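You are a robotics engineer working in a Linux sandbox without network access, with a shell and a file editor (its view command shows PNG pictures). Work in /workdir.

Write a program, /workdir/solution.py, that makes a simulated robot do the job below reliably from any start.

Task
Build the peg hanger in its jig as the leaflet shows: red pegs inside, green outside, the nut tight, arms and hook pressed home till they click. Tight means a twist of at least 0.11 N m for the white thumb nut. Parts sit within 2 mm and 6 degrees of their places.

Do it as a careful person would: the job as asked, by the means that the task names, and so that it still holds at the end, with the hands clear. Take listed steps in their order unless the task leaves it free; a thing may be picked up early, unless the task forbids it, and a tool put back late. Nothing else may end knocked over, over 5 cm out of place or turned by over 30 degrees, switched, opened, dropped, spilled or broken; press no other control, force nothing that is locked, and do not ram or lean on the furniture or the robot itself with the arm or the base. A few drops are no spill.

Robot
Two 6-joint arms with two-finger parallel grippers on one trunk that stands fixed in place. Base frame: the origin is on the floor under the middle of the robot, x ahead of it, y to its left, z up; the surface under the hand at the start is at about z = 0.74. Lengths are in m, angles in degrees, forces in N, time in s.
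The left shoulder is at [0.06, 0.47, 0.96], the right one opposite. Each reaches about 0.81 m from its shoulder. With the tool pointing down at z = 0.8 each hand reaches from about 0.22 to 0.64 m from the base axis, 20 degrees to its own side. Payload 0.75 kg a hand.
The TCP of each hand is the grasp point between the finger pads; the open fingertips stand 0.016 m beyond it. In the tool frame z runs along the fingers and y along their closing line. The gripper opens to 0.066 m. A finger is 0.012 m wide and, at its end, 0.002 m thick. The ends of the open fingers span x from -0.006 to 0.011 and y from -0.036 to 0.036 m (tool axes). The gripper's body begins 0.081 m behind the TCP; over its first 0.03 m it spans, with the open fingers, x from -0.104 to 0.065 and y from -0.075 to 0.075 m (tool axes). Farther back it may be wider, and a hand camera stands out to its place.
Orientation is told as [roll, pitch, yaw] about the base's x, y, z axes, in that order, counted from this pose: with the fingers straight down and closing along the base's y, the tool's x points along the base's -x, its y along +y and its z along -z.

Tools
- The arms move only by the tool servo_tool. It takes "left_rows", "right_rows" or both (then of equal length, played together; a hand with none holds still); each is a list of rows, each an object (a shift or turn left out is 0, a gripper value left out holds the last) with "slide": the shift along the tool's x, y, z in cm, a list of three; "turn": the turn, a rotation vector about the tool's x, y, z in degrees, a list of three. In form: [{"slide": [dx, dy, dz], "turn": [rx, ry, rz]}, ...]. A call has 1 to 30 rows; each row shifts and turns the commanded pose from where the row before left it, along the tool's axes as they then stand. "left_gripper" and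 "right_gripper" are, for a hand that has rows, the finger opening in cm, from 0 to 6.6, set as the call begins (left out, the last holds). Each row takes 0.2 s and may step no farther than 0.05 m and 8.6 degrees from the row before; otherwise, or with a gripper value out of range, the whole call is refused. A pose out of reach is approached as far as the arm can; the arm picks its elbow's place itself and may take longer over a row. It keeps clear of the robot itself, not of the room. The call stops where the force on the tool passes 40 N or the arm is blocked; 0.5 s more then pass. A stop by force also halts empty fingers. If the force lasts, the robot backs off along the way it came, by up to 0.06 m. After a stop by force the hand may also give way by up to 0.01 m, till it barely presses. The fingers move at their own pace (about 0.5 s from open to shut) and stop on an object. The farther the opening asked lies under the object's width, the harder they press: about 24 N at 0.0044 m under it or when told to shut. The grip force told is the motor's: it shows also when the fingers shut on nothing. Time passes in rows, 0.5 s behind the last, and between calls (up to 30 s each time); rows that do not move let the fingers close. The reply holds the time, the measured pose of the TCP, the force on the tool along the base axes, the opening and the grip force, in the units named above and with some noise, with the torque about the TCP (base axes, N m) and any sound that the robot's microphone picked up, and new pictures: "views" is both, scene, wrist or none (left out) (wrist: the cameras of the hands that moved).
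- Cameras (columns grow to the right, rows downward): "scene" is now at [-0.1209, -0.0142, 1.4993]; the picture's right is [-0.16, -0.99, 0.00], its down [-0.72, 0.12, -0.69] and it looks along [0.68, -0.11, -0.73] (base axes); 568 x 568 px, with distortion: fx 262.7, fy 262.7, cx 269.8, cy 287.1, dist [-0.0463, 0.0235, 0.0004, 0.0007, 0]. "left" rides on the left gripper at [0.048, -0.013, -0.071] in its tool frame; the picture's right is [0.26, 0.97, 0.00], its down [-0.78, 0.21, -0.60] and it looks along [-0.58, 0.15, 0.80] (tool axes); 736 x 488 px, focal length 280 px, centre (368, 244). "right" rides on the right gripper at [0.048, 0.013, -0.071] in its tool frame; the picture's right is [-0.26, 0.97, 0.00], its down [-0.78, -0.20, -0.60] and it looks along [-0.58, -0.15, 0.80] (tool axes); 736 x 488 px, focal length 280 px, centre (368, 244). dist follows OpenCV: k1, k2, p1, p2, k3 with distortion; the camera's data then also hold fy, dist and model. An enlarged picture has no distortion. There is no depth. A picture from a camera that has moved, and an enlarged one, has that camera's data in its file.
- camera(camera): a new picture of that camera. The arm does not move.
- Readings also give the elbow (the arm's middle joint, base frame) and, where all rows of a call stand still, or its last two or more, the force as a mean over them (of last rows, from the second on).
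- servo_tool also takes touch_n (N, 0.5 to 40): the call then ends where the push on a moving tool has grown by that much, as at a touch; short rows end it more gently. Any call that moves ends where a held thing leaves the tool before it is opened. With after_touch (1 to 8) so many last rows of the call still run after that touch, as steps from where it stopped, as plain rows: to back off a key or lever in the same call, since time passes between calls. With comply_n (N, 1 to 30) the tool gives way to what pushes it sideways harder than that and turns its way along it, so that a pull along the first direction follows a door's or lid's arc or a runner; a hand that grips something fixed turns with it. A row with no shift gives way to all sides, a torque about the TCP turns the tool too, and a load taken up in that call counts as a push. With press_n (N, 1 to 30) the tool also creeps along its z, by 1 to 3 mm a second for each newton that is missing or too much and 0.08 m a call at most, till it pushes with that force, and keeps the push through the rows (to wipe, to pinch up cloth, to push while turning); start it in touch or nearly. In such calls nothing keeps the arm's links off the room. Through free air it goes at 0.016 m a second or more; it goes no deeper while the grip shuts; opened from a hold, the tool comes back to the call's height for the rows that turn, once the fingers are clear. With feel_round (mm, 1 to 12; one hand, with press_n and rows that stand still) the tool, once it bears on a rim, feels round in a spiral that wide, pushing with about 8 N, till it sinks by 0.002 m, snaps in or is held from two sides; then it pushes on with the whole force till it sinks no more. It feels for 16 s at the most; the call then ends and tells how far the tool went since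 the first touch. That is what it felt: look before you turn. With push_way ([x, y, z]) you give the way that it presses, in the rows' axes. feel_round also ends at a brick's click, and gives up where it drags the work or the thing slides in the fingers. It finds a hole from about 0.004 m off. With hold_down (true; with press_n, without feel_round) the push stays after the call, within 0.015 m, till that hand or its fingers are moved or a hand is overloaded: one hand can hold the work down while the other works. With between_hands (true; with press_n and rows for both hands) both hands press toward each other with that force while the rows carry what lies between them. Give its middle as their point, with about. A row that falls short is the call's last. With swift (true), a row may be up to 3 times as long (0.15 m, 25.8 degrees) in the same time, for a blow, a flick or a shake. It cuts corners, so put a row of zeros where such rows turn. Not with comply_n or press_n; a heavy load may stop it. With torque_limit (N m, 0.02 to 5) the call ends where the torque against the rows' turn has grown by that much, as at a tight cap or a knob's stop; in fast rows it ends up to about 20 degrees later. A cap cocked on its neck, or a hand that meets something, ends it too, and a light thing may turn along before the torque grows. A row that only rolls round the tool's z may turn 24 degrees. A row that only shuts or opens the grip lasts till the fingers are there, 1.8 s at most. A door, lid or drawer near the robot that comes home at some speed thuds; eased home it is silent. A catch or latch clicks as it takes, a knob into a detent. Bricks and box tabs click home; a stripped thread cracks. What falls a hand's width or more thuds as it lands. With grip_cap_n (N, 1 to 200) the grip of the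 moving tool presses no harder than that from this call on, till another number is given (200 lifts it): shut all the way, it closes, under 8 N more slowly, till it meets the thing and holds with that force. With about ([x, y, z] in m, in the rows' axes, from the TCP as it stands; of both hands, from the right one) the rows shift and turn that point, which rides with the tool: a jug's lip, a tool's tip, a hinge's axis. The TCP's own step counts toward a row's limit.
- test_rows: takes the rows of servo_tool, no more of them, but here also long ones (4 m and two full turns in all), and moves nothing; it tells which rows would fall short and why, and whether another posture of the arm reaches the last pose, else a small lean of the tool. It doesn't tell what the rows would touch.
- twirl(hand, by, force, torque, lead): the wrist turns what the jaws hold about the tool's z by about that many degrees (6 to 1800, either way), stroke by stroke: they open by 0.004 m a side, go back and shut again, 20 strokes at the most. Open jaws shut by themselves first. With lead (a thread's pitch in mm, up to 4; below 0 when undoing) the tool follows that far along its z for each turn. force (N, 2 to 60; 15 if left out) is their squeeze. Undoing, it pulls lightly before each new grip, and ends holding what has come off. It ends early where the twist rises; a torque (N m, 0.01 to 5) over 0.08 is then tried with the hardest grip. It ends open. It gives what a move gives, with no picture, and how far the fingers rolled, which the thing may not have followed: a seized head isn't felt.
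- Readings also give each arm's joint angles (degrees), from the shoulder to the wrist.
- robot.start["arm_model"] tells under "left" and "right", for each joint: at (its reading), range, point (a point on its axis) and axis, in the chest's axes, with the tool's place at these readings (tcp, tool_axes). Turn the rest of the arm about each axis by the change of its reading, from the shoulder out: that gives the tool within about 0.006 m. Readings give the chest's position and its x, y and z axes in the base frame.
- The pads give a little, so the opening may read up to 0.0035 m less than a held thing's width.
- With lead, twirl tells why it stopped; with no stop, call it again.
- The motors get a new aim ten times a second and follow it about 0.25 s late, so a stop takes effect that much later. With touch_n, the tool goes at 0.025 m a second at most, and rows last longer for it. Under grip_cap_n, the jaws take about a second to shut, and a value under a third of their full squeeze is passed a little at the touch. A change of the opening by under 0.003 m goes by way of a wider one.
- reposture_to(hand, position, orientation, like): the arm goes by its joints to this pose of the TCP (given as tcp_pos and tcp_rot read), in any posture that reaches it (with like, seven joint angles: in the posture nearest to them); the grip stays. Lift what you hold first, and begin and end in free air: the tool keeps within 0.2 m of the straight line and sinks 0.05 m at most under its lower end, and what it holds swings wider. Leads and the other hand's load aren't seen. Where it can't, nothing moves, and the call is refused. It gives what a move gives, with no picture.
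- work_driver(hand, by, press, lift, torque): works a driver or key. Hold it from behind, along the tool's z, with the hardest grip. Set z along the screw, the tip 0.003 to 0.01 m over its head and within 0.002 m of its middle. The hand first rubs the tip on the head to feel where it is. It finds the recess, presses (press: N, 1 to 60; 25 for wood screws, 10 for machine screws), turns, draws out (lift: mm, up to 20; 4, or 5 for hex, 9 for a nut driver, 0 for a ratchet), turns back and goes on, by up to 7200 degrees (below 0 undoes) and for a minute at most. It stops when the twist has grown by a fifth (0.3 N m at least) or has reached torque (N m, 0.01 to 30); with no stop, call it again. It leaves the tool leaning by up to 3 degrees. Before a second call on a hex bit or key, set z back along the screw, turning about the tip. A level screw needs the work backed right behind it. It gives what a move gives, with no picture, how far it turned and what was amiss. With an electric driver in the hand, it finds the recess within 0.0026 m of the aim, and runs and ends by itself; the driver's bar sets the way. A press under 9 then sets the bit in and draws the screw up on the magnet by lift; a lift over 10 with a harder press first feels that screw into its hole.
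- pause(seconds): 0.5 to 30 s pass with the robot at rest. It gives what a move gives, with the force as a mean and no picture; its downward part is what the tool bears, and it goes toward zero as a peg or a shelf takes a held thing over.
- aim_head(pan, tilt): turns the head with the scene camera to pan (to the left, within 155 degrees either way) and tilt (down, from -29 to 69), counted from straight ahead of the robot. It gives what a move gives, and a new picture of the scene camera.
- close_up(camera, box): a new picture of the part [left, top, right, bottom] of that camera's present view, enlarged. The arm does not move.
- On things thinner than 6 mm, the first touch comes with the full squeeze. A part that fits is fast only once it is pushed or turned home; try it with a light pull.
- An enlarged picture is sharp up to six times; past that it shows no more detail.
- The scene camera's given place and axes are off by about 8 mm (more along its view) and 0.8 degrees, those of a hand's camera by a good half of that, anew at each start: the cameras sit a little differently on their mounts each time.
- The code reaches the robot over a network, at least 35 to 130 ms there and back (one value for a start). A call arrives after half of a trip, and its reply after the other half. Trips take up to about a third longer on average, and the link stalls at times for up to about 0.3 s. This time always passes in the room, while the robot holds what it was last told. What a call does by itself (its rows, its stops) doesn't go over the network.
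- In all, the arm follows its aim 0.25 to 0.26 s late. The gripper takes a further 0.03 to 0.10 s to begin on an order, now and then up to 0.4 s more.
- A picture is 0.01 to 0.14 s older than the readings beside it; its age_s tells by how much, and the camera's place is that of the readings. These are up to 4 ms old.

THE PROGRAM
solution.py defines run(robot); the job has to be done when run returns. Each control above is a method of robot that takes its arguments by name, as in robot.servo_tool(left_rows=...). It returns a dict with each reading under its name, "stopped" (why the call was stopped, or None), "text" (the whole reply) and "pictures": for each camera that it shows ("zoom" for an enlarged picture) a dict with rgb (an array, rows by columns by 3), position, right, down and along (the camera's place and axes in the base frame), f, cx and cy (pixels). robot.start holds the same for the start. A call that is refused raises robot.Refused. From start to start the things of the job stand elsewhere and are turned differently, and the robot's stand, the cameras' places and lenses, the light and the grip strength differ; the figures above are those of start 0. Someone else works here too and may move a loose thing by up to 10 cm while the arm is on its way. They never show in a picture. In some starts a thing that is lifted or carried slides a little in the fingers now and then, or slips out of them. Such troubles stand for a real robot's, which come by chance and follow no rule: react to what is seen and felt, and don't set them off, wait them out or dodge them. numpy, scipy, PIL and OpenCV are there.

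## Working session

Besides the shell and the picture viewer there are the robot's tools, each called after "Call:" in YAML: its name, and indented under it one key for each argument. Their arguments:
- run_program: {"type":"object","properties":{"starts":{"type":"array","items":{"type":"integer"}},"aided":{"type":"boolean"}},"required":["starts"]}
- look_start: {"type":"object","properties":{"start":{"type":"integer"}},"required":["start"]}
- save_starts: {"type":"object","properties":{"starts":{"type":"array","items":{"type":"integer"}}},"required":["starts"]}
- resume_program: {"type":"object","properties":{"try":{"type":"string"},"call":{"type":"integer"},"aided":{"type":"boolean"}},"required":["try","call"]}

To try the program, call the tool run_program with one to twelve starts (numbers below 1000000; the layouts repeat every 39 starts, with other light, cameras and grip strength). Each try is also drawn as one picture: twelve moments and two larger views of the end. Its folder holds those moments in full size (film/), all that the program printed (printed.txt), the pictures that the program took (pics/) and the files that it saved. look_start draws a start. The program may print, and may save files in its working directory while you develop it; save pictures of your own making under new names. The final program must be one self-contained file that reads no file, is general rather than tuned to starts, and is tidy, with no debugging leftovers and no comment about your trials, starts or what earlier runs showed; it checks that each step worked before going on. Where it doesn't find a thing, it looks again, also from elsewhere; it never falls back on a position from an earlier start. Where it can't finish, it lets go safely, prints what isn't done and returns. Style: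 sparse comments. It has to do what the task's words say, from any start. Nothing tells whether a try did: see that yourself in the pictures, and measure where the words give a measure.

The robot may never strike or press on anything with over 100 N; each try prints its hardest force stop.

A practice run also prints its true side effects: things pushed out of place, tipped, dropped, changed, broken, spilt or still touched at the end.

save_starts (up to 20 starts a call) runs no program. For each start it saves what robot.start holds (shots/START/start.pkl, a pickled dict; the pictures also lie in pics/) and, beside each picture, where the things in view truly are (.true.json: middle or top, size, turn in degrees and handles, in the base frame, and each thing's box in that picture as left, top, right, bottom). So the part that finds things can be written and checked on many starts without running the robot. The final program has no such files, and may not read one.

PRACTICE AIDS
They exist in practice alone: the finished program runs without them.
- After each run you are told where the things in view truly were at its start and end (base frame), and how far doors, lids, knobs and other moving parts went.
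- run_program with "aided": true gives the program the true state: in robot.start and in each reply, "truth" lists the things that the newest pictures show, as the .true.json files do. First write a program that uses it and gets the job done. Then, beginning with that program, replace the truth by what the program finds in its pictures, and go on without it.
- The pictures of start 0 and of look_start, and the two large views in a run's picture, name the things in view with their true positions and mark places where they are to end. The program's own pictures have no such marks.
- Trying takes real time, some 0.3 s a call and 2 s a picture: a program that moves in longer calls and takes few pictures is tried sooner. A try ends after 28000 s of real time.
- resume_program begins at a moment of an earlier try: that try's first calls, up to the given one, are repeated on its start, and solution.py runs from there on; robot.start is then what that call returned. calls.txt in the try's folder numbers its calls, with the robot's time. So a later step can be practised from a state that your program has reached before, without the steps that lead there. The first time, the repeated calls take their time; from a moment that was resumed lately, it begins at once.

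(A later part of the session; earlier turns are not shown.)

Call:
run_program:
  starts: [0,2,3,5,6,8,9,10,11,13,14,15]

```text
start 0: the program ran to its end; ended at 1412 s after 854 calls; force stops 0; side effects: none; picture: runs/017_start0/film.png
truly, at the start (base frame, m): white hanger arm middle [0.619, 0.249, 0.759], turned -1.0 degrees; red hanging peg middle [0.511, -0.37, 0.792], turned -91.0 degrees; green hanging peg middle [0.591, -0.371, 0.792], turned -91.0 degrees; white hanger arm middle [0.618, 0.189, 0.759], turned -1.0 degrees; red hanging peg middle [0.511, -0.42, 0.792], turned -91.0 degrees; green hanging peg middle [0.591, -0.421, 0.792], turned -91.0 degrees; white hanger arm middle [0.617, 0.129, 0.759], turned -1.0 degrees; red hanging peg middle [0.51, -0.47, 0.792], turned -91.0 degrees; green hanging peg middle [0.59, -0.471, 0.792], turned -91.0 degrees; white hanger arm middle [0.616, 0.069, 0.759], turned -1.0 degrees; red hanging peg middle [0.51, -0.52, 0.792], turned -91.0 degrees; green hanging peg middle [0.59, -0.521, 0.792], turned -91.0 degrees; purple cover disc middle [0.501, 0.241, 0.754], turned 89.0 degrees; white thumb nut middle [0.499, 0.161, 0.755], turned 89.0 degrees; purple swivel hook middle [0.498, 0.081, 0.795], turned -91.0 degrees; orange t-shirt middle [0.611, 0.479, 0.775], its own corners (two of the hem, then the upper outer ends) [[0.583, 0.445, 0.746], [0.594, 0.503, 0.745], [0.579, 0.565, 0.745], [0.648, 0.431, 0.745]], the middle of its top edge [0.627, 0.535, 0.766], 20% lying open
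truly, at the end (base frame, m): white hanger arm middle [0.629, -0.15, 0.83], turned 0.0 degrees; red hanging peg middle [0.626, -0.15, 0.817], turned -90.0 degrees; green hanging peg middle [0.679, -0.151, 0.817], turned -90.0 degrees; white hanger arm middle [0.555, -0.076, 0.83], turned 90.0 degrees; red hanging peg middle [0.556, -0.078, 0.817], turned 89.0 degrees; green hanging peg middle [0.555, -0.026, 0.817], turned -89.0 degrees; white hanger arm middle [0.555, -0.225, 0.83], turned -90.0 degrees; red hanging peg middle [0.555, -0.222, 0.817], turned 90.0 degrees; green hanging peg middle [0.554, -0.274, 0.817], turned 89.0 degrees; white hanger arm middle [0.48, -0.15, 0.83], turned 180.0 degrees; red hanging peg middle [0.483, -0.15, 0.817], turned 93.0 degrees; green hanging peg middle [0.431, -0.15, 0.817], turned -89.0 degrees; purple cover disc middle [0.555, -0.15, 0.845], turned 173.0 degrees; white thumb nut middle [0.555, -0.15, 0.857], turned -79.0 degrees; purple swivel hook middle [0.555, -0.15, 0.913], turned -90.0 degrees; dish cloth middle [0.316, 0.494, 0.74], its own corners [[0.189, 0.624, 0.741], [0.184, 0.375, 0.741], [0.437, 0.368, 0.741], [0.441, 0.617, 0.741]], 100% lying open

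start 2: the program ran to its end; ended at 1377 s after 781 calls; force stops 0; side effects: none; picture: runs/017_start2/film.png
truly, at the start (base frame, m): white hanger arm middle [0.62, 0.255, 0.759], turned -4.0 degrees; red hanging peg middle [0.521, -0.367, 0.792], turned -94.0 degrees; green hanging peg middle [0.601, -0.374, 0.792], turned -94.0 degrees; white hanger arm middle [0.615, 0.195, 0.759], turned -4.0 degrees; red hanging peg middle [0.517, -0.417, 0.792], turned -94.0 degrees; green hanging peg middle [0.597, -0.423, 0.792], turned -94.0 degrees; white hanger arm middle [0.611, 0.135, 0.759], turned -4.0 degrees; red hanging peg middle [0.513, -0.467, 0.792], turned -94.0 degrees; green hanging peg middle [0.593, -0.473, 0.792], turned -94.0 degrees; white hanger arm middle [0.607, 0.075, 0.759], turned -4.0 degrees; red hanging peg middle [0.509, -0.517, 0.792], turned -94.0 degrees; green hanging peg middle [0.589, -0.523, 0.792], turned -94.0 degrees; purple cover disc middle [0.501, 0.253, 0.754], turned 86.0 degrees; white thumb nut middle [0.495, 0.174, 0.755], turned 86.0 degrees; purple swivel hook middle [0.489, 0.094, 0.795], turned -94.0 degrees; orange t-shirt middle [0.611, 0.479, 0.775], its own corners (two of the hem, then the upper outer ends) [[0.583, 0.445, 0.746], [0.594, 0.503, 0.745], [0.579, 0.565, 0.745], [0.648, 0.431, 0.745]], the middle of its top edge [0.627, 0.535, 0.766], 20% lying open
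truly, at the end (base frame, m): white hanger arm middle [0.63, -0.151, 0.83], turned -1.0 degrees; red hanging peg middle [0.627, -0.151, 0.817], turned -89.0 degrees; green hanging peg middle [0.68, -0.151, 0.817], turned -90.0 degrees; white hanger arm middle [0.557, -0.075, 0.83], turned 89.0 degrees; red hanging peg middle [0.557, -0.078, 0.817], turned -89.0 degrees; green hanging peg middle [0.557, -0.025, 0.817], turned -89.0 degrees; white hanger arm middle [0.555, -0.224, 0.83], turned -91.0 degrees; red hanging peg middle [0.555, -0.221, 0.817], turned 89.0 degrees; green hanging peg middle [0.554, -0.274, 0.817], turned 89.0 degrees; white hanger arm middle [0.481, -0.149, 0.83], turned 179.0 degrees; red hanging peg middle [0.484, -0.148, 0.817], turned 90.0 degrees; green hanging peg middle [0.432, -0.148, 0.817], turned -90.0 degrees; purple cover disc middle [0.556, -0.15, 0.845], turned 83.0 degrees; white thumb nut middle [0.556, -0.15, 0.857], turned 152.0 degrees; purple swivel hook middle [0.556, -0.15, 0.913], turned -91.0 degrees; dish cloth middle [0.316, 0.494, 0.74], its own corners [[0.189, 0.624, 0.741], [0.184, 0.375, 0.741], [0.437, 0.368, 0.741], [0.441, 0.617, 0.741]], 100% lying open

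start 3: the program ran to its end; ended at 1335 s after 794 calls; force stops 0; side effects: none; picture: runs/017_start3/film.png
truly, at the start (base frame, m): white hanger arm middle [0.614, 0.245, 0.759], turned 0.0 degrees; red hanging peg middle [0.524, -0.375, 0.792], turned -89.0 degrees; green hanging peg middle [0.604, -0.374, 0.792], turned -89.0 degrees; white hanger arm middle [0.614, 0.185, 0.759], turned 0.0 degrees; red hanging peg middle [0.525, -0.425, 0.792], turned -89.0 degrees; green hanging peg middle [0.605, -0.424, 0.792], turned -89.0 degrees; white hanger arm middle [0.614, 0.125, 0.759], turned 0.0 degrees; red hanging peg middle [0.525, -0.475, 0.792], turned -89.0 degrees; green hanging peg middle [0.605, -0.474, 0.792], turned -89.0 degrees; white hanger arm middle [0.614, 0.065, 0.759], turned 0.0 degrees; red hanging peg middle [0.526, -0.525, 0.792], turned -89.0 degrees; green hanging peg middle [0.606, -0.524, 0.792], turned -89.0 degrees; purple cover disc middle [0.495, 0.235, 0.754], turned 90.0 degrees; white thumb nut middle [0.495, 0.155, 0.755], turned 90.0 degrees; purple swivel hook middle [0.495, 0.075, 0.795], turned -90.0 degrees; purple hanger hub middle [0.555, -0.15, 0.84], turned -90.0 degrees
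truly, at the end (base frame, m): white hanger arm middle [0.629, -0.152, 0.83], turned 0.0 degrees; red hanging peg middle [0.626, -0.151, 0.817], turned 88.0 degrees; green hanging peg middle [0.678, -0.152, 0.817], turned -91.0 degrees; white hanger arm middle [0.555, -0.077, 0.83], turned 89.0 degrees; red hanging peg middle [0.555, -0.079, 0.817], turned -89.0 degrees; green hanging peg middle [0.556, -0.028, 0.817], turned -90.0 degrees; white hanger arm middle [0.553, -0.226, 0.83], turned -91.0 degrees; red hanging peg middle [0.554, -0.223, 0.817], turned -90.0 degrees; green hanging peg middle [0.552, -0.275, 0.817], turned -91.0 degrees; white hanger arm middle [0.48, -0.149, 0.83], turned 178.0 degrees; red hanging peg middle [0.483, -0.149, 0.817], turned -92.0 degrees; green hanging peg middle [0.43, -0.148, 0.817], turned -92.0 degrees; purple cover disc middle [0.555, -0.151, 0.845], turned -35.0 degrees; white thumb nut middle [0.554, -0.151, 0.857], turned 31.0 degrees; purple swivel hook middle [0.554, -0.151, 0.913], turned -92.0 degrees; dish cloth middle [0.316, 0.494, 0.74], its own corners [[0.189, 0.624, 0.741], [0.184, 0.375, 0.741], [0.437, 0.368, 0.741], [0.441, 0.617, 0.741]], 100% lying open
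361 the thumb nut sticks; trying again

start 5: the program ran to its end; ended at 1353 s after 796 calls; force stops 0; side effects: none; picture: runs/017_start5/film.png
truly, at the start (base frame, m): white hanger arm middle [0.614, 0.245, 0.759], turned 0.0 degrees; red hanging peg middle [0.522, -0.377, 0.792], turned -94.0 degrees; green hanging peg middle [0.602, -0.383, 0.792], turned -94.0 degrees; white hanger arm middle [0.614, 0.185, 0.759], turned 0.0 degrees; red hanging peg middle [0.518, -0.427, 0.792], turned -94.0 degrees; green hanging peg middle [0.598, -0.433, 0.792], turned -94.0 degrees; white hanger arm middle [0.614, 0.125, 0.759], turned 0.0 degrees; red hanging peg middle [0.514, -0.477, 0.792], turned -94.0 degrees; green hanging peg middle [0.594, -0.483, 0.792], turned -94.0 degrees; white hanger arm middle [0.614, 0.065, 0.759], turned 0.0 degrees; red hanging peg middle [0.511, -0.527, 0.792], turned -94.0 degrees; green hanging peg middle [0.59, -0.533, 0.792], turned -94.0 degrees; purple cover disc middle [0.495, 0.235, 0.754], turned 90.0 degrees; white thumb nut middle [0.495, 0.155, 0.755], turned 90.0 degrees; purple swivel hook middle [0.495, 0.075, 0.795], turned -90.0 degrees; purple hanger hub middle [0.555, -0.15, 0.84], turned -90.0 degrees
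truly, at the end (base frame, m): white hanger arm middle [0.629, -0.15, 0.83], turned 1.0 degrees; red hanging peg middle [0.627, -0.15, 0.817], turned 91.0 degrees; green hanging peg middle [0.678, -0.149, 0.817], turned -92.0 degrees; white hanger arm middle [0.554, -0.076, 0.83], turned 90.0 degrees; red hanging peg middle [0.555, -0.078, 0.817], turned -89.0 degrees; green hanging peg middle [0.554, -0.027, 0.817], turned -90.0 degrees; white hanger arm middle [0.555, -0.225, 0.83], turned -90.0 degrees; red hanging peg middle [0.555, -0.222, 0.817], turned -90.0 degrees; green hanging peg middle [0.556, -0.275, 0.817], turned 92.0 degrees; white hanger arm middle [0.48, -0.151, 0.83], turned -179.0 degrees; red hanging peg middle [0.483, -0.151, 0.817], turned -89.0 degrees; green hanging peg middle [0.431, -0.152, 0.817], turned -72.0 degrees; purple cover disc middle [0.554, -0.151, 0.845], turned -70.0 degrees; white thumb nut middle [0.554, -0.15, 0.857], turned 22.0 degrees; purple swivel hook middle [0.555, -0.151, 0.913], turned -90.0 degrees; dish cloth middle [0.316, 0.494, 0.74], its own corners [[0.189, 0.624, 0.741], [0.184, 0.375, 0.741], [0.437, 0.368, 0.741], [0.441, 0.617, 0.741]], 100% lying open

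start 6: the program ran to its end; ended at 1359 s after 782 calls; force stops 0; side effects: none; picture: runs/017_start6/film.png
truly, at the start (base frame, m): white hanger arm middle [0.614, 0.245, 0.759], turned 0.0 degrees; red hanging peg middle [0.526, -0.369, 0.792], turned -91.0 degrees; green hanging peg middle [0.606, -0.37, 0.792], turned -91.0 degrees; white hanger arm middle [0.614, 0.185, 0.759], turned 0.0 degrees; red hanging peg middle [0.526, -0.419, 0.792], turned -91.0 degrees; green hanging peg middle [0.606, -0.42, 0.792], turned -91.0 degrees; white hanger arm middle [0.614, 0.125, 0.759], turned 0.0 degrees; red hanging peg middle [0.525, -0.469, 0.792], turned -91.0 degrees; green hanging peg middle [0.605, -0.47, 0.792], turned -91.0 degrees; white hanger arm middle [0.614, 0.065, 0.759], turned 0.0 degrees; red hanging peg middle [0.524, -0.519, 0.792], turned -91.0 degrees; green hanging peg middle [0.604, -0.52, 0.792], turned -91.0 degrees; purple cover disc middle [0.495, 0.235, 0.754], turned 90.0 degrees; white thumb nut middle [0.495, 0.155, 0.755], turned 90.0 degrees; purple swivel hook middle [0.495, 0.075, 0.795], turned -90.0 degrees; arm board middle [0.575, 0.155, 0.75], turned -90.0 degrees
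truly, at the end (base frame, m): white hanger arm middle [0.629, -0.15, 0.83], turned 0.0 degrees; red hanging peg middle [0.627, -0.15, 0.817], turned -90.0 degrees; green hanging peg middle [0.678, -0.15, 0.817], turned -90.0 degrees; white hanger arm middle [0.555, -0.075, 0.83], turned 89.0 degrees; red hanging peg middle [0.555, -0.078, 0.817], turned -91.0 degrees; green hanging peg middle [0.555, -0.026, 0.817], turned -90.0 degrees; white hanger arm middle [0.556, -0.224, 0.83], turned -89.0 degrees; red hanging peg middle [0.556, -0.221, 0.817], turned 89.0 degrees; green hanging peg middle [0.556, -0.274, 0.817], turned 92.0 degrees; white hanger arm middle [0.48, -0.149, 0.83], turned 179.0 degrees; red hanging peg middle [0.482, -0.149, 0.817], turned -89.0 degrees; green hanging peg middle [0.43, -0.148, 0.817], turned 90.0 degrees; purple cover disc middle [0.555, -0.15, 0.845], turned -76.0 degrees; white thumb nut middle [0.554, -0.15, 0.857], turned -74.0 degrees; purple swivel hook middle [0.554, -0.15, 0.913], turned -91.0 degrees; dish cloth middle [0.316, 0.494, 0.74], its own corners [[0.189, 0.624, 0.741], [0.184, 0.375, 0.741], [0.437, 0.368, 0.741], [0.441, 0.617, 0.741]], 100% lying open

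start 8: the program ran to its end; ended at 1389 s after 814 calls; force stops 0; side effects: none; picture: runs/017_start8/film.png
truly, at the start (base frame, m): white hanger arm middle [0.616, 0.254, 0.759], turned -3.0 degrees; red hanging peg middle [0.52, -0.377, 0.792], turned -89.0 degrees; green hanging peg middle [0.6, -0.376, 0.792], turned -89.0 degrees; white hanger arm middle [0.613, 0.194, 0.759], turned -3.0 degrees; red hanging peg middle [0.521, -0.427, 0.792], turned -89.0 degrees; green hanging peg middle [0.601, -0.426, 0.792], turned -89.0 degrees; white hanger arm middle [0.61, 0.134, 0.759], turned -3.0 degrees; red hanging peg middle [0.522, -0.477, 0.792], turned -89.0 degrees; green hanging peg middle [0.602, -0.476, 0.792], turned -89.0 degrees; white hanger arm middle [0.608, 0.074, 0.759], turned -3.0 degrees; red hanging peg middle [0.524, -0.527, 0.792], turned -89.0 degrees; green hanging peg middle [0.604, -0.526, 0.792], turned -89.0 degrees; purple cover disc middle [0.497, 0.249, 0.754], turned 87.0 degrees; white thumb nut middle [0.494, 0.169, 0.755], turned 87.0 degrees; purple swivel hook middle [0.49, 0.089, 0.795], turned -93.0 degrees; peg board middle [0.572, -0.451, 0.777], turned -89.0 degrees
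truly, at the end (base frame, m): white hanger arm middle [0.63, -0.151, 0.83], turned -1.0 degrees; red hanging peg middle [0.627, -0.151, 0.817], turned -91.0 degrees; green hanging peg middle [0.679, -0.152, 0.817], turned -105.0 degrees; white hanger arm middle [0.556, -0.075, 0.83], turned 89.0 degrees; red hanging peg middle [0.556, -0.078, 0.817], turned 92.0 degrees; green hanging peg middle [0.557, -0.026, 0.817], turned -90.0 degrees; white hanger arm middle [0.554, -0.224, 0.83], turned -91.0 degrees; red hanging peg middle [0.554, -0.222, 0.817], turned -90.0 degrees; green hanging peg middle [0.553, -0.274, 0.817], turned 90.0 degrees; white hanger arm middle [0.481, -0.148, 0.83], turned 178.0 degrees; red hanging peg middle [0.484, -0.148, 0.817], turned -90.0 degrees; green hanging peg middle [0.431, -0.146, 0.817], turned 88.0 degrees; purple cover disc middle [0.555, -0.15, 0.845], turned -13.0 degrees; white thumb nut middle [0.555, -0.15, 0.857], turned -33.0 degrees; purple swivel hook middle [0.555, -0.15, 0.913], turned -91.0 degrees; dish cloth middle [0.316, 0.494, 0.74], its own corners [[0.188, 0.624, 0.741], [0.184, 0.375, 0.741], [0.437, 0.368, 0.741], [0.441, 0.618, 0.741]], 100% lying open
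645 the green peg sticks; trying again

start 9: the program ran to its end; ended at 1363 s after 838 calls; force stops 0; side effects: none; picture: runs/017_start9/film.png
truly, at the start (base frame, m): white hanger arm middle [0.609, 0.245, 0.759], turned 3.0 degrees; red hanging peg middle [0.519, -0.38, 0.792], turned -86.0 degrees; green hanging peg middle [0.598, -0.374, 0.792], turned -86.0 degrees; white hanger arm middle [0.612, 0.185, 0.759], turned 3.0 degrees; red hanging peg middle [0.522, -0.43, 0.792], turned -86.0 degrees; green hanging peg middle [0.602, -0.424, 0.792], turned -86.0 degrees; white hanger arm middle [0.615, 0.125, 0.759], turned 3.0 degrees; red hanging peg middle [0.526, -0.48, 0.792], turned -86.0 degrees; green hanging peg middle [0.606, -0.474, 0.792], turned -86.0 degrees; white hanger arm middle [0.619, 0.065, 0.759], turned 3.0 degrees; red hanging peg middle [0.53, -0.53, 0.792], turned -86.0 degrees; green hanging peg middle [0.61, -0.524, 0.792], turned -86.0 degrees; purple cover disc middle [0.491, 0.229, 0.754], turned 93.0 degrees; white thumb nut middle [0.496, 0.149, 0.755], turned 93.0 degrees; purple swivel hook middle [0.5, 0.069, 0.795], turned -87.0 degrees; arm board middle [0.575, 0.153, 0.75], turned -87.0 degrees
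truly, at the end (base frame, m): white hanger arm middle [0.629, -0.151, 0.83], turned 0.0 degrees; red hanging peg middle [0.626, -0.152, 0.817], turned -89.0 degrees; green hanging peg middle [0.679, -0.151, 0.817], turned -90.0 degrees; white hanger arm middle [0.554, -0.077, 0.83], turned 90.0 degrees; red hanging peg middle [0.554, -0.08, 0.817], turned 90.0 degrees; green hanging peg middle [0.554, -0.027, 0.817], turned -89.0 degrees; white hanger arm middle [0.553, -0.226, 0.83], turned -91.0 degrees; red hanging peg middle [0.553, -0.223, 0.817], turned 90.0 degrees; green hanging peg middle [0.553, -0.275, 0.817], turned -90.0 degrees; white hanger arm middle [0.48, -0.151, 0.83], turned 180.0 degrees; red hanging peg middle [0.482, -0.151, 0.817], turned -90.0 degrees; green hanging peg middle [0.431, -0.151, 0.817], turned -90.0 degrees; purple cover disc middle [0.554, -0.152, 0.845], turned -107.0 degrees; white thumb nut middle [0.554, -0.151, 0.857], turned 124.0 degrees; purple swivel hook middle [0.554, -0.151, 0.913], turned -92.0 degrees; dish cloth middle [0.316, 0.494, 0.74], its own corners [[0.189, 0.624, 0.741], [0.184, 0.375, 0.741], [0.437, 0.368, 0.741], [0.441, 0.617, 0.741]], 100% lying open

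start 10: the program ran to its end; ended at 688 s after 410 calls; force stops 0; side effects: none; picture: runs/017_start10/film.png
truly, at the start (base frame, m): white hanger arm middle [0.621, 0.273, 0.759], turned 0.0 degrees; red hanging peg middle [0.519, -0.387, 0.792], turned -89.0 degrees; green hanging peg middle [0.599, -0.386, 0.792], turned -89.0 degrees; white hanger arm middle [0.621, 0.213, 0.759], turned 0.0 degrees; red hanging peg middle [0.519, -0.437, 0.792], turned -89.0 degrees; green hanging peg middle [0.599, -0.436, 0.792], turned -89.0 degrees; white hanger arm middle [0.621, 0.153, 0.759], turned 0.0 degrees; red hanging peg middle [0.52, -0.487, 0.792], turned -89.0 degrees; green hanging peg middle [0.6, -0.486, 0.792], turned -89.0 degrees; white hanger arm middle [0.621, 0.093, 0.759], turned 0.0 degrees; red hanging peg middle [0.521, -0.537, 0.792], turned -89.0 degrees; green hanging peg middle [0.601, -0.536, 0.792], turned -89.0 degrees; purple cover disc middle [0.503, 0.263, 0.754], turned 90.0 degrees; white thumb nut middle [0.503, 0.183, 0.755], turned 90.0 degrees; purple swivel hook middle [0.503, 0.103, 0.795], turned -90.0 degrees; peg board middle [0.57, -0.461, 0.777], turned -89.0 degrees
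truly, at the end (base frame, m): white hanger arm middle [0.63, -0.15, 0.83], turned 0.0 degrees; red hanging peg middle [0.519, -0.387, 0.792], turned -89.0 degrees; green hanging peg middle [0.599, -0.386, 0.792], turned -89.0 degrees; white hanger arm middle [0.556, -0.076, 0.83], turned 89.0 degrees; red hanging peg middle [0.519, -0.437, 0.792], turned -89.0 degrees; green hanging peg middle [0.599, -0.436, 0.792], turned -89.0 degrees; white hanger arm middle [0.556, -0.225, 0.83], turned -90.0 degrees; red hanging peg middle [0.52, -0.487, 0.792], turned -89.0 degrees; green hanging peg middle [0.6, -0.486, 0.792], turned -89.0 degrees; white hanger arm middle [0.481, -0.15, 0.83], turned 180.0 degrees; red hanging peg middle [0.521, -0.537, 0.792], turned -89.0 degrees; green hanging peg middle [0.601, -0.536, 0.792], turned -89.0 degrees; purple cover disc middle [0.556, -0.151, 0.846], turned 146.0 degrees; white thumb nut middle [0.56, -0.149, 0.879], turned 94.0 degrees; purple swivel hook middle [0.327, -0.093, 0.786], turned -60.0 degrees; dish cloth middle [0.316, 0.494, 0.74], its own corners [[0.189, 0.624, 0.741], [0.184, 0.375, 0.741], [0.437, 0.368, 0.741], [0.441, 0.617, 0.741]], 100% lying open
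309 the cover disc sticks; trying again
393 the thumb nut is not seated; trying again
410 <run_path>.Trouble: there is no way to grip the thumb nut

start 11: the program ran to its end; ended at 1392 s after 814 calls; force stops 0; side effects: none; picture: runs/017_start11/film.png
truly, at the start (base frame, m): white hanger arm middle [0.613, 0.245, 0.759], turned 0.0 degrees; red hanging peg middle [0.523, -0.378, 0.792], turned -95.0 degrees; green hanging peg middle [0.603, -0.385, 0.792], turned -95.0 degrees; white hanger arm middle [0.613, 0.185, 0.759], turned 0.0 degrees; red hanging peg middle [0.519, -0.428, 0.792], turned -95.0 degrees; green hanging peg middle [0.598, -0.435, 0.792], turned -95.0 degrees; white hanger arm middle [0.613, 0.125, 0.759], turned 0.0 degrees; red hanging peg middle [0.515, -0.478, 0.792], turned -95.0 degrees; green hanging peg middle [0.594, -0.485, 0.792], turned -95.0 degrees; white hanger arm middle [0.613, 0.065, 0.759], turned 0.0 degrees; red hanging peg middle [0.51, -0.528, 0.792], turned -95.0 degrees; green hanging peg middle [0.59, -0.535, 0.792], turned -95.0 degrees; purple cover disc middle [0.495, 0.235, 0.754], turned 90.0 degrees; white thumb nut middle [0.495, 0.155, 0.755], turned 90.0 degrees; purple swivel hook middle [0.495, 0.075, 0.795], turned -90.0 degrees; arm board middle [0.575, 0.155, 0.75], turned -90.0 degrees
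truly, at the end (base frame, m): white hanger arm middle [0.629, -0.149, 0.83], turned 1.0 degrees; red hanging peg middle [0.626, -0.149, 0.817], turned -91.0 degrees; green hanging peg middle [0.679, -0.148, 0.817], turned -89.0 degrees; white hanger arm middle [0.554, -0.076, 0.83], turned 91.0 degrees; red hanging peg middle [0.554, -0.078, 0.817], turned -90.0 degrees; green hanging peg middle [0.553, -0.027, 0.817], turned -82.0 degrees; white hanger arm middle [0.557, -0.225, 0.83], turned -89.0 degrees; red hanging peg middle [0.557, -0.222, 0.817], turned 91.0 degrees; green hanging peg middle [0.558, -0.274, 0.817], turned -89.0 degrees; white hanger arm middle [0.48, -0.151, 0.83], turned -179.0 degrees; red hanging peg middle [0.483, -0.151, 0.817], turned -87.0 degrees; green hanging peg middle [0.431, -0.152, 0.817], turned 90.0 degrees; purple cover disc middle [0.555, -0.15, 0.845], turned -39.0 degrees; white thumb nut middle [0.555, -0.15, 0.857], turned 107.0 degrees; purple swivel hook middle [0.555, -0.15, 0.913], turned -90.0 degrees; dish cloth middle [0.316, 0.494, 0.74], its own corners [[0.188, 0.624, 0.741], [0.184, 0.375, 0.741], [0.437, 0.368, 0.741], [0.441, 0.618, 0.741]], 100% lying open
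176 the arm slipped out; trying again

start 13: the program ran to its end; ended at 1389 s after 834 calls; force stops 0; side effects: none; picture: runs/017_start13/film.png
truly, at the start (base frame, m): white hanger arm middle [0.608, 0.25, 0.759], turned 3.0 degrees; red hanging peg middle [0.516, -0.382, 0.792], turned -82.0 degrees; green hanging peg middle [0.596, -0.371, 0.792], turned -82.0 degrees; white hanger arm middle [0.611, 0.19, 0.759], turned 3.0 degrees; red hanging peg middle [0.523, -0.431, 0.792], turned -82.0 degrees; green hanging peg middle [0.602, -0.421, 0.792], turned -82.0 degrees; white hanger arm middle [0.614, 0.131, 0.759], turned 3.0 degrees; red hanging peg middle [0.53, -0.481, 0.792], turned -82.0 degrees; green hanging peg middle [0.609, -0.471, 0.792], turned -82.0 degrees; white hanger arm middle [0.617, 0.071, 0.759], turned 3.0 degrees; red hanging peg middle [0.536, -0.531, 0.792], turned -82.0 degrees; green hanging peg middle [0.615, -0.52, 0.792], turned -82.0 degrees; purple cover disc middle [0.49, 0.235, 0.754], turned 93.0 degrees; white thumb nut middle [0.494, 0.155, 0.755], turned 93.0 degrees; purple swivel hook middle [0.498, 0.075, 0.795], turned -87.0 degrees; arm board middle [0.574, 0.159, 0.75], turned -87.0 degrees
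truly, at the end (base frame, m): white hanger arm middle [0.629, -0.151, 0.83], turned -1.0 degrees; red hanging peg middle [0.627, -0.152, 0.817], turned -92.0 degrees; green hanging peg middle [0.678, -0.152, 0.817], turned -92.0 degrees; white hanger arm middle [0.556, -0.076, 0.83], turned 89.0 degrees; red hanging peg middle [0.555, -0.078, 0.817], turned 89.0 degrees; green hanging peg middle [0.556, -0.027, 0.817], turned -90.0 degrees; white hanger arm middle [0.554, -0.225, 0.83], turned -91.0 degrees; red hanging peg middle [0.554, -0.223, 0.817], turned 91.0 degrees; green hanging peg middle [0.553, -0.274, 0.817], turned -91.0 degrees; white hanger arm middle [0.48, -0.149, 0.83], turned 179.0 degrees; red hanging peg middle [0.483, -0.149, 0.817], turned 89.0 degrees; green hanging peg middle [0.431, -0.148, 0.817], turned 90.0 degrees; purple cover disc middle [0.556, -0.15, 0.845], turned 33.0 degrees; white thumb nut middle [0.555, -0.15, 0.857], turned 14.0 degrees; purple swivel hook middle [0.555, -0.151, 0.913], turned -91.0 degrees; dish cloth middle [0.316, 0.494, 0.74], its own corners [[0.189, 0.624, 0.741], [0.184, 0.375, 0.741], [0.437, 0.368, 0.741], [0.441, 0.617, 0.741]], 100% lying open
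354 the thumb nut is not where it was; trying again

start 14: the program ran to its end; ended at 1337 s after 810 calls; force stops 0; side effects: none; picture: runs/017_start14/film.png
truly, at the start (base frame, m): white hanger arm middle [0.609, 0.253, 0.759], turned 3.0 degrees; red hanging peg middle [0.517, -0.382, 0.792], turned -83.0 degrees; green hanging peg middle [0.596, -0.372, 0.792], turned -83.0 degrees; white hanger arm middle [0.612, 0.193, 0.759], turned 3.0 degrees; red hanging peg middle [0.523, -0.431, 0.792], turned -83.0 degrees; green hanging peg middle [0.603, -0.421, 0.792], turned -83.0 degrees; white hanger arm middle [0.615, 0.133, 0.759], turned 3.0 degrees; red hanging peg middle [0.53, -0.481, 0.792], turned -83.0 degrees; green hanging peg middle [0.609, -0.471, 0.792], turned -83.0 degrees; white hanger arm middle [0.618, 0.073, 0.759], turned 3.0 degrees; red hanging peg middle [0.536, -0.531, 0.792], turned -83.0 degrees; green hanging peg middle [0.616, -0.52, 0.792], turned -83.0 degrees; purple cover disc middle [0.491, 0.237, 0.754], turned 93.0 degrees; white thumb nut middle [0.495, 0.157, 0.755], turned 93.0 degrees; purple swivel hook middle [0.499, 0.077, 0.795], turned -87.0 degrees; purple hanger hub middle [0.555, -0.15, 0.84], turned -90.0 degrees
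truly, at the end (base frame, m): white hanger arm middle [0.629, -0.15, 0.83], turned 1.0 degrees; red hanging peg middle [0.626, -0.15, 0.817], turned -90.0 degrees; green hanging peg middle [0.678, -0.15, 0.817], turned -90.0 degrees; white hanger arm middle [0.555, -0.076, 0.83], turned 90.0 degrees; red hanging peg middle [0.555, -0.079, 0.817], turned 89.0 degrees; green hanging peg middle [0.556, -0.027, 0.817], turned -91.0 degrees; white hanger arm middle [0.554, -0.225, 0.83], turned -91.0 degrees; red hanging peg middle [0.554, -0.223, 0.817], turned 86.0 degrees; green hanging peg middle [0.552, -0.275, 0.817], turned -90.0 degrees; white hanger arm middle [0.48, -0.151, 0.83], turned 180.0 degrees; red hanging peg middle [0.483, -0.151, 0.817], turned -90.0 degrees; green hanging peg middle [0.43, -0.15, 0.817], turned 90.0 degrees; purple cover disc middle [0.554, -0.152, 0.845], turned -114.0 degrees; white thumb nut middle [0.554, -0.151, 0.857], turned 37.0 degrees; purple swivel hook middle [0.554, -0.151, 0.913], turned -90.0 degrees; dish cloth middle [0.316, 0.494, 0.74], its own corners [[0.188, 0.624, 0.741], [0.184, 0.375, 0.741], [0.437, 0.368, 0.741], [0.441, 0.618, 0.741]], 100% lying open

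start 15: the program ran to its end; ended at 1520 s after 858 calls; force stops 0; side effects: none; picture: runs/017_start15/film.png
truly, at the start (base frame, m): white hanger arm middle [0.623, 0.238, 0.759], turned -7.0 degrees; red hanging peg middle [0.509, -0.391, 0.792], turned -81.0 degrees; green hanging peg middle [0.588, -0.378, 0.792], turned -81.0 degrees; white hanger arm middle [0.616, 0.179, 0.759], turned -7.0 degrees; red hanging peg middle [0.517, -0.44, 0.792], turned -81.0 degrees; green hanging peg middle [0.596, -0.428, 0.792], turned -81.0 degrees; white hanger arm middle [0.609, 0.119, 0.759], turned -7.0 degrees; red hanging peg middle [0.524, -0.489, 0.792], turned -81.0 degrees; green hanging peg middle [0.603, -0.477, 0.792], turned -81.0 degrees; white hanger arm middle [0.602, 0.059, 0.759], turned -7.0 degrees; red hanging peg middle [0.532, -0.539, 0.792], turned -81.0 degrees; green hanging peg middle [0.611, -0.526, 0.792], turned -81.0 degrees; purple cover disc middle [0.504, 0.242, 0.754], turned 83.0 degrees; white thumb nut middle [0.495, 0.163, 0.755], turned 83.0 degrees; purple swivel hook middle [0.485, 0.083, 0.795], turned -97.0 degrees; dish cloth middle [0.316, 0.494, 0.74], its own corners [[0.189, 0.624, 0.741], [0.184, 0.375, 0.741], [0.437, 0.368, 0.741], [0.441, 0.617, 0.741]], 100% lying open
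truly, at the end (base frame, m): white hanger arm middle [0.628, -0.152, 0.83], turned -1.0 degrees; red hanging peg middle [0.625, -0.152, 0.817], turned 91.0 degrees; green hanging peg middle [0.677, -0.152, 0.817], turned -91.0 degrees; white hanger arm middle [0.555, -0.077, 0.83], turned 89.0 degrees; red hanging peg middle [0.555, -0.079, 0.817], turned 89.0 degrees; green hanging peg middle [0.556, -0.028, 0.817], turned -94.0 degrees; white hanger arm middle [0.553, -0.226, 0.83], turned -90.0 degrees; red hanging peg middle [0.553, -0.223, 0.817], turned -90.0 degrees; green hanging peg middle [0.552, -0.275, 0.817], turned 91.0 degrees; white hanger arm middle [0.479, -0.15, 0.83], turned 179.0 degrees; red hanging peg middle [0.482, -0.15, 0.817], turned -90.0 degrees; green hanging peg middle [0.429, -0.15, 0.817], turned 89.0 degrees; purple cover disc middle [0.553, -0.151, 0.845], turned -50.0 degrees; white thumb nut middle [0.553, -0.151, 0.857], turned -2.0 degrees; purple swivel hook middle [0.553, -0.151, 0.913], turned -91.0 degrees; dish cloth middle [0.316, 0.494, 0.74], its own corners [[0.189, 0.624, 0.741], [0.184, 0.375, 0.741], [0.437, 0.368, 0.741], [0.441, 0.617, 0.741]], 100% lying open
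284 the cover disc slipped out; trying again
294 the cover disc is not where it was; trying again
303 the cover disc is not where it was; trying again
312 the cover disc is not where it was; trying again
321 the cover disc is not where it was; trying again
330 the cover disc is not where it was; trying again
339 the cover disc is not where it was; trying again
726 the green peg is not seated; trying again
```

```bash
cd /workdir; awk '$1>=300 && $1<=396' runs/017_start10/trace.txt | cut -c1-160 | grep -v "see .* \(arm\|hub\)" | grep -v "see scene"| grep -v "CKPT" | sed -n '1,200p' | awk '$1<=311 || ($1>=322 && $1<=337) || $1>=362' | sed 's/ \+/ /g'
```

```text
 300 see right cover disc 0.97 [ 0.1 0.1 -0.1] mm [ 0. 0.3 -0.2] deg 
 301 see left cover disc 0.93 [ 0.2 -0.6 -0.1] mm [ 0.2 -0.1 -0.1] deg 
 302 right trim at [ 555.2 -157.4 899. ] w 52.9 F [2.9 0.7 1.2] Tz -0.04 asked [-2.3 1.6 -4. ]
 302 right settle True at [ 555.2 -157.4 899. ] err [ 0.8 -0.4 -0. ] mm [0.6 0.1 0. ] deg w 52.9 F [2.9 0.7 1.2] Tz -0.04 
 303 right move at [ 557.2 -157. 896.8] err [ 2.8 -0.2 6.8] mm [ 0.7 -0.4 -0. ] deg w 52.9 F [-0.2 -0.2 2. ] Tz -0.04 
 303 REL cover disc tip [ 1.4 -2.6 40.9] turn [ 0. -0.8 -0. ]
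 304 right trim at [ 556.5 -157.4 895.1] w 52.9 F [8.1 3.7 6.9] Tz -0.06 asked [-4.4 -0. -1. ]
 304 REL cover disc tip [ 0.7 -2. 39.2] turn [ 0.2 -0.8 -0.2]
 305 right trim at [ 552.2 -157.5 894.1] w 52.9 F [ 1.2 -0.5 0.7] Tz 0.01 asked [-3.2 0.6 -1. ]
 305 REL cover disc tip [-1.7 1.9 38. ] turn [ 0.9 0. -0.1]
 306 right trim at [ 553.3 -156.9 892.1] w 52.9 F [ 0.7 -0.2 2.1] Tz -0.01 asked [ 3.7 0.8 -1. ]
 306 REL cover disc tip [-0.5 1.1 36.1] turn [ 0.7 -0.3 -0.2]
 307 see right cover disc 0.94 [ 0. 0.1 -0.2] mm [-0. 0.3 -0.1] deg 
 308 see left cover disc 0.95 [-0.1 -0.5 -0. ] mm [0. 0. 0.2] deg 
 308 REL cover disc tip [-0.8 0.3 35.8] turn [ 0.7 -0.2 0. ]
 308 >> LOWER right 
 309 right move at [ 555.8 -156.2 889.4] err [1.4 0.6 6.6] mm [ 0.8 -0.3 -0.2] deg w 52.9 F [-0.2 -0.5 1.9] Tz -0.07 
 309 REL cover disc tip [ 1.4 -0.9 33.5] turn [ 0.1 -0.9 -0.2]
 309 PRINT the cover disc sticks; trying again
 309 >> WITHDRAW
 310 left move at [ 420.7 18.5 1018.7] err [-0. 0.1 -1.1] mm [-0.1 0.5 0.1] deg w 66.0 F [ 0.4 -0.8 -3. ] Tz 0.04 
 311 right move at [ 556. -156.4 965.2] err [ 0.2 -0.3 1.3] mm [ 0.5 0.3 -0.3] deg w 52.9 F [ 0.7 -0.7 -2.7] Tz -0.06 
 311 >> REVIEW
 322 see right cover disc 0.95 [ 0. 0.1 -0.1] mm [-0. 0.1 -0. ] deg 
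 323 see left cover disc 0.93 [ 0. -0.8 -0. ] mm [ 0.1 -0. -0. ] deg 
 324 right trim at [ 553. -155.7 897.8] w 52.9 F [-0.2 0.5 1.3] Tz 0.02 asked [-0.5 1. -4.1]
 325 right trim at [ 552.9 -155.8 894.3] w 52.9 F [2.8 1.7 1.4] Tz 0.05 asked [1.3 0.1 1.1]
 326 right trim at [ 553.7 -155.4 899.6] w 52.9 F [-8.3 -4.5 -1.6] Tz 0.02 asked [1.3 0.2 4.5]
 326 right settle True at [ 553.7 -155.4 899.6] err [-0.6 0.2 0.7] mm [0. 0.2 0.2] deg w 52.9 F [-8.3 -4.5 -1.6] Tz 0.02 
 327 right move at [ 555.1 -155.7 893.5] err [ 0.8 -0.1 3.7] mm [ 0.3 -0.2 0.1] deg w 52.9 F [1.5 1.8 1.8] Tz 0.03 
 327 REL cover disc tip [ 0.4 -0.8 37.7] turn [-0. -0.4 0.1]
 328 right trim at [ 554.8 -155.8 893.3] w 52.9 F [-1.1 -0.7 1.3] Tz 0.01 asked [-1.3 0.1 -1. ]
 328 REL cover disc tip [ 0.1 -0.5 37.5] turn [ 0.1 -0.3 0.1]
 329 right trim at [ 553.4 -156.3 890.4] w 52.9 F [1.6 0.9 0.9] Tz 0.03 asked [-0.8 0.2 -1. ]
 329 REL cover disc tip [-1.1 0.5 34.6] turn [ 0.3 -0.1 0.1]
 330 see right cover disc 0.98 [ 0.1 0. -0.1] mm [-0. 0.2 -0. ] deg 
 331 see left cover disc 0.97 [-0.1 -0.6 0.1] mm [0. 0.2 0.2] deg 
 331 REL cover disc tip [-0.9 -0.2 34.2] turn [ 0.3 -0.1 0.2]
 331 >> LOWER right 
 332 right move at [ 554.4 -155.7 885.4] err [ 0.1 -0.1 2.7] mm [0. 0.2 0.1] deg w 52.9 F [-2.6 -0.9 1.5] Tz -0.06 
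 332 REL cover disc tip [-0.1 -0.1 29.4] turn [0.2 0.1 0.1]
 333 right move at [ 554.7 -155.7 877.5] err [ 0.4 -0.2 4.1] mm [0.1 0. 0. ] deg w 52.9 F [0.5 1. 1.6] Tz 0.03 
 333 REL cover disc tip [ 0.1 -0.5 21.6] turn [ 0.1 -0.1 0. ]
 334 right move at [ 554.8 -155.2 866.2] err [0.5 0.3 2.1] mm [ 0.1 0.3 -0. ] deg w 52.9 F [-0.7 -0.4 3.3] Tz 0.04 
 334 REL cover disc tip [ 0.5 -0.2 10.3] turn [ 0.3 0.1 -0. ]
 335 right move at [ 555. -155.4 859.7] err [0.7 0.2 4.8] mm [0.3 0.1 0.1] deg w 52.9 F [-0.4 1.2 1.8] Tz 0.03 
 335 REL cover disc tip [ 0.6 -0.5 3.9] turn [ 0.2 -0.2 0.1]
 336 right grip at [ 555.5 -155.9 858.4] w 66.0 F [0.6 0.5 1.8] Tz 0.05 
 337 right move at [ 555.9 -156.6 906.7] err [ 0.4 -0.7 -1.6] mm [-0.1 0.5 -0.2] deg w 66.0 F [ 0.7 0.7 -2.8] Tz -0.03 
 362 right move at [303.4 59. 781.8] err [1.4 0.6 2.5] mm [ 0.5 -0.2 -0. ] deg w 42.1 F [0.4 0.6 0.8] Tz -0.01 
 363 see right thumb nut 0.78 [ 0.4 -0.2 1.7] mm [0.9 2. 0.4] deg TRIED [0.55, 0.55, 0.78]
 364 right move at [302.3 57.6 758.8] err [ 0.8 -2. 0.6] mm [-0.4 0.2 -0. ] deg w 41.6 F [-4.4 -9.2 4.9] Tz 0.04 
 365 right trim at [302.4 60.3 758.8] w 42.1 F [-1.3 -1.9 2.2] Tz 0.05 asked [-0.8 2. -0.6]
 365 right settle True at [302.4 60.3 758.8] err [0.9 0.8 0.6] mm [0.5 0.1 0.2] deg w 42.1 F [-1.3 -1.9 2.2] Tz 0.05 
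 366 right grip at [302.3 60.6 758.5] w 26.0 F [-3. -6.2 2.6] Tz 0.00 
 367 right move at [301.2 58.3 776.3] err [-1.2 -2.3 -7.3] mm [-0.9 0.6 -0. ] deg w 26.0 F [ 0. 1.4 -3.6] Tz -0.05 
 368 see right thumb nut 0.57 [-0.2 1.2 -1.2] mm [-2.3 2.4 1.2] deg TRIED [0.57, 0.55, 0.58]
 368 >> ENTER right 
 370 right move at [ 559.2 -153.4 911.7] err [ 1.2 -4. -3. ] mm [ 0.3 -0.2 -0.3] deg w 26.0 F [7.5 4.3 0.6] Tz -0.07 
 371 left move at [418.2 19.9 952.4] err [-1.7 -0.6 0.8] mm [ 0.2 -0.2 -0.5] deg w 65.8 F [-4. 4.3 -0.6] Tz 0.01 
 372 see right cover disc 0.97 [-0. 0.4 -0.7] mm [-0.2 -0.1 -0.1] deg 
 372 see right thumb nut 0.83 [0.1 0.4 0.4] mm [ 1.9 -0.5 -0.4] deg 
 373 see left cover disc 0.99 [-0.1 -0.1 -0.7] mm [ 0. -0.1 -0. ] deg 
 373 see left thumb nut 0.72 [-0.9 0.8 -0.7] mm [ 0.2 -0. -0.2] deg TRIED [0.72, 0.36, 0.38]
 374 right move at [ 558.9 -152.6 906.6] err [ 1.6 -2.6 5.5] mm [ 0.4 -0.3 -0.3] deg w 26.0 F [ 8.4 5.9 -0.2] Tz -0.03 
 375 see right cover disc 0.94 [-0. 0.3 -0.6] mm [-0.1 -0.1 -0.1] deg 
 375 see right thumb nut 0.89 [-0. -0.2 0.3] mm [ 0.8 0.1 -0.3] deg 
 376 see left cover disc 1.0 [-0. -0. -0.3] mm [ 0. -0. -0.] deg 
 376 see left thumb nut 0.64 [ -9.7 -14.7 6.7] mm [ -6.3 -9.9 -19.4] deg TRIED [0.49, 0.24, 0.64]
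 377 right move at [ 558.8 -157. 921.3] err [ 0.8 -2.8 4. ] mm [ 0.2 0. -0.1] deg w 26.0 F [ 5.7 4.7 -1.1] Tz -0.01 
 378 right trim at [ 557.4 -156.8 916.8] w 26.0 F [ 6.4 2.8 -0.4] Tz 0.06 asked [-0.8 2.7 -4. ]
 379 right trim at [ 557.6 -156.1 916.5] w 26.0 F [ 5.2 3.3 -1.7] Tz -0.02 asked [0.5 2.1 0.3]
 380 right trim at [ 556.5 -156.3 915.6] w 26.0 F [ 0.9 0.3 -2.6] Tz -0.05 asked [-0.1 1.3 0.6]
 381 right trim at [ 557. -155.8 916.4] w 26.0 F [-1.1 -1.4 -1.2] Tz -0.01 asked [1.3 1.5 1.5]
 382 right trim at [ 558. -154.8 918.9] w 26.0 F [-1.6 -1.7 -1.5] Tz -0.04 asked [0.8 1. 0.8]
 382 right settle True at [ 558. -154.8 918.9] err [0.4 0.1 1.7] mm [ 1.2 -0.7 -0.1] deg w 26.0 F [-1.6 -1.7 -1.5] Tz -0.04 
 383 right move at [ 558.8 -155.3 912.6] err [ 0.7 -1.1 4.4] mm [ 0.5 -0.4 -0.5] deg w 26.0 F [-3.5 -3.4 1.3] Tz -0.02 
 383 REL thumb nut tip [ 1. -0.8 27.4] turn [ 0.5 -0.4 -0.5]
 384 right trim at [ 558.8 -153.4 912.8] w 26.0 F [-2.5 -1.6 1.1] Tz -0.10 asked [-1.5 1.2 -1. ]
 384 REL thumb nut tip [ 1.2 1.2 27.6] turn [ 0.6 -0.6 -0.6]
 385 right trim at [ 556.6 -154.2 910.2] w 26.0 F [-4.9 -2.1 0.3] Tz -0.06 asked [-1.8 -1.8 -1. ]
 385 REL thumb nut tip [-1.6 0.2 25. ] turn [ 0.3 0.3 -0.5]
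 386 see right cover disc 0.96 [ 0. -0. -1.1] mm [0.1 0. 0. ] deg 
 386 see right thumb nut 0.09 [0. 0. 0.] mm [0. 0. 0.] deg TRIED [0.09, 0.13, 0.41]
 387 see left cover disc 0.94 [ 0. -0.2 -0.2] mm [0. 0. 0.] deg 
 387 see left thumb nut 0.47 [0. 0. 0.] mm [0. 0. 0.] deg TRIED [0.47, 0.61, 0.59]
 387 REL thumb nut tip [-1. 0.3 24.4] turn [ 0.4 0.1 -0.5]
 387 >> LOWER right 
 388 right move at [ 558.1 -153.3 907.1] err [0.2 0.9 4.5] mm [ 0.5 -0.6 -0.2] deg w 26.0 F [-2.7 -1.1 0.8] Tz 0.02 
 388 REL thumb nut tip [ 0.6 1.2 21.8] turn [ 0.5 -0.6 -0.2]
 389 right move at [ 557.9 -153.5 898.1] err [-0.1 0.7 3.3] mm [ 0.3 -0.6 0.2] deg w 26.0 F [-3. -2.1 1.2] Tz -0.03 
 389 REL thumb nut tip [ 0.2 0.8 12.8] turn [ 0.3 -0.6 0.2]
 390 right grip at [ 557.7 -152.7 897.4] w 38.2 F [-2. -0.6 1.4] Tz -0.05 
 391 right move at [ 557.1 -154.2 948.8] err [-0.6 -1.5 1.4] mm [ 0.3 -0. -0.8] deg w 38.2 F [ 0.3 0.7 -3.8] Tz -0.03 
 392 see right cover disc 0.99 [-0. 0.3 -0.8] mm [ 0. 0.1 -0. ] deg 
 392 see right thumb nut 0.26 [0. 0. 0.] mm [0. 0. 0.] deg TRIED [0.26, 0.35, 0.34]
 393 see left cover disc 0.94 [ 0. -0.1 -0.4] mm [-0. -0.1 0. ] deg 
 393 see left thumb nut 0.31 [0. 0. 0.] mm [0. 0. 0.] deg TRIED [0.31, 0.36, 0.31]
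 393 PRINT the thumb nut is not seated; trying again
 393 >> WITHDRAW
 394 right move at [ 556.5 -155. 1025.1] err [-0.4 -0.4 2.1] mm [-0.1 -0.1 -0.1] deg w 38.2 F [ 0.4 -0.3 -3.5] Tz -0.00 
 394 >> REVIEW
 395 left move at [ 339.1 498.6 1010.3] err [-0.9 0.6 0.1] mm [-0.1 -0.1 0.3] deg w 65.8 F [4.1 0.1 0.9] Tz 0.07 
 396 right move at [ 339.3 -497.7 1009.9] err [-0.7 0.7 -0.3] mm [ 0.3 -0.3 0.1] deg w 38.2 F [ 3.5 -0.2 0.7] Tz -0.04 
```

```bash
cd /workdir/dev; cat view.py crop.py; python3 view.py 017/10 3 0.55 363 368 372 373 375 376 386 387 393
```

```text
# view.py RUN cols scale n n n ...   (n: call number in trace.txt; 'c' suffix = class view, 'r' = raw)
import sys,os
for f in ('p1_geom','p2_vision','p3_things','tools'): exec(open('/workdir/dev/%s.py'%f).read())
def files(run):
    LOG,SC,start=pickle.load(open(run+'/log.pkl','rb')); F=sorted((f for f in glob.glob(run+'/pics/*.png') if not os.path.basename(f).startswith('000')),key=lambda f:int(os.path.basename(f).split('_')[0]))
    k=0; out={}; F=F[len(F)-sum(bool(e['reply'].get('pictures')) for e in LOG):]
    for i,e in enumerate(LOG):
        if e['reply'].get('pictures'):
            if k<len(F): out[i+1]=F[k]
            k+=1
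    assert k==len(F),(k,len(F))
    return LOG,SC,start,out
def rundir(a): return a if os.path.isdir(a) else sorted(glob.glob('/workdir/runs/*%s_start%s'%tuple(a.split('/'))))[-1]
if __name__=='__main__':
    LOG,SC,start,F=files(rundir(sys.argv[1])); ims=[]; scale=float(sys.argv[3])
    for a in sys.argv[4:]:
        n=max(k for k in F if k<=int(a.rstrip('cr'))); sc=SC.get(n); p=load_pic(F[n],sc and sc[2])
        if a[-1]=='c': im=classview(p)
        elif a[-1]=='r' or not sc: im=p.raw
        else:
            scene=[(globals()[m] if isinstance(m,str) else fingers(m[1] or 66),T,c) for _,m,T,c in sc[0]]
            im=overlay(p,scene,range(len(sc[1])),spacing=2.5 if scale>=1 else 1.2)
        im=cv2.resize(im,None,fx=scale,fy=scale,interpolation=cv2.INTER_AREA); cv2.putText(im,a,(4,14),0,0.5,(255,255,0),1); ims.append(im)
    save(ims,int(sys.argv[2]))
# crop.py RUN name cols size n...  crops round the named body, raw + overlay
exec(open('/workdir/dev/view.py').read().split("if __name__")[0])
LOG,SC,start,F=files(rundir(sys.argv[1])); name=sys.argv[2]; S=int(sys.argv[4]); ims=[]
for a in sys.argv[5:]:
    n=int(a.rstrip('cr')); sc=SC[n]; p=load_pic(F[n],sc[2])
    scene=[(globals()[m] if isinstance(m,str) else fingers(m[1] or 66),T,c) for _,m,T,c in sc[0]]
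    i=max(k for k in range(len(sc[1])) if name in sc[0][k][0]); m,T,c=scene[i]
    px=p.project(carry(T,m.points)); mid=(px.min(0)+px.max(0))/2; half=(px.max(0)-px.min(0)).max()*0.56+4; k=S/2/half
    M=np.array([[k,0,S/2-k*(mid[0]-.5)-.5],[0,k,S/2-k*(mid[1]-.5)-.5]])
    im=cv2.warpAffine(classview(p) if a[-1]=='c' else p.raw,M,(S,S),flags=cv2.INTER_CUBIC)
    if a[-1] not in 'r':
        E=Edges(p,scene,[i],3/k)
        for q,o in zip(E.pixels,E.outline):
            x,y=((q-mid)*k+S/2).astype(int)
            if 0<=x<S and 0<=y<S: im[y,x]=(255,255,0) if o else (0,255,255)
    cv2.putText(im,a+' %.2f'%(sc[1][i] or 0),(4,14),0,0.5,(255,255,0),1); ims.append(im)
save(ims,int(sys.argv[3]))
```

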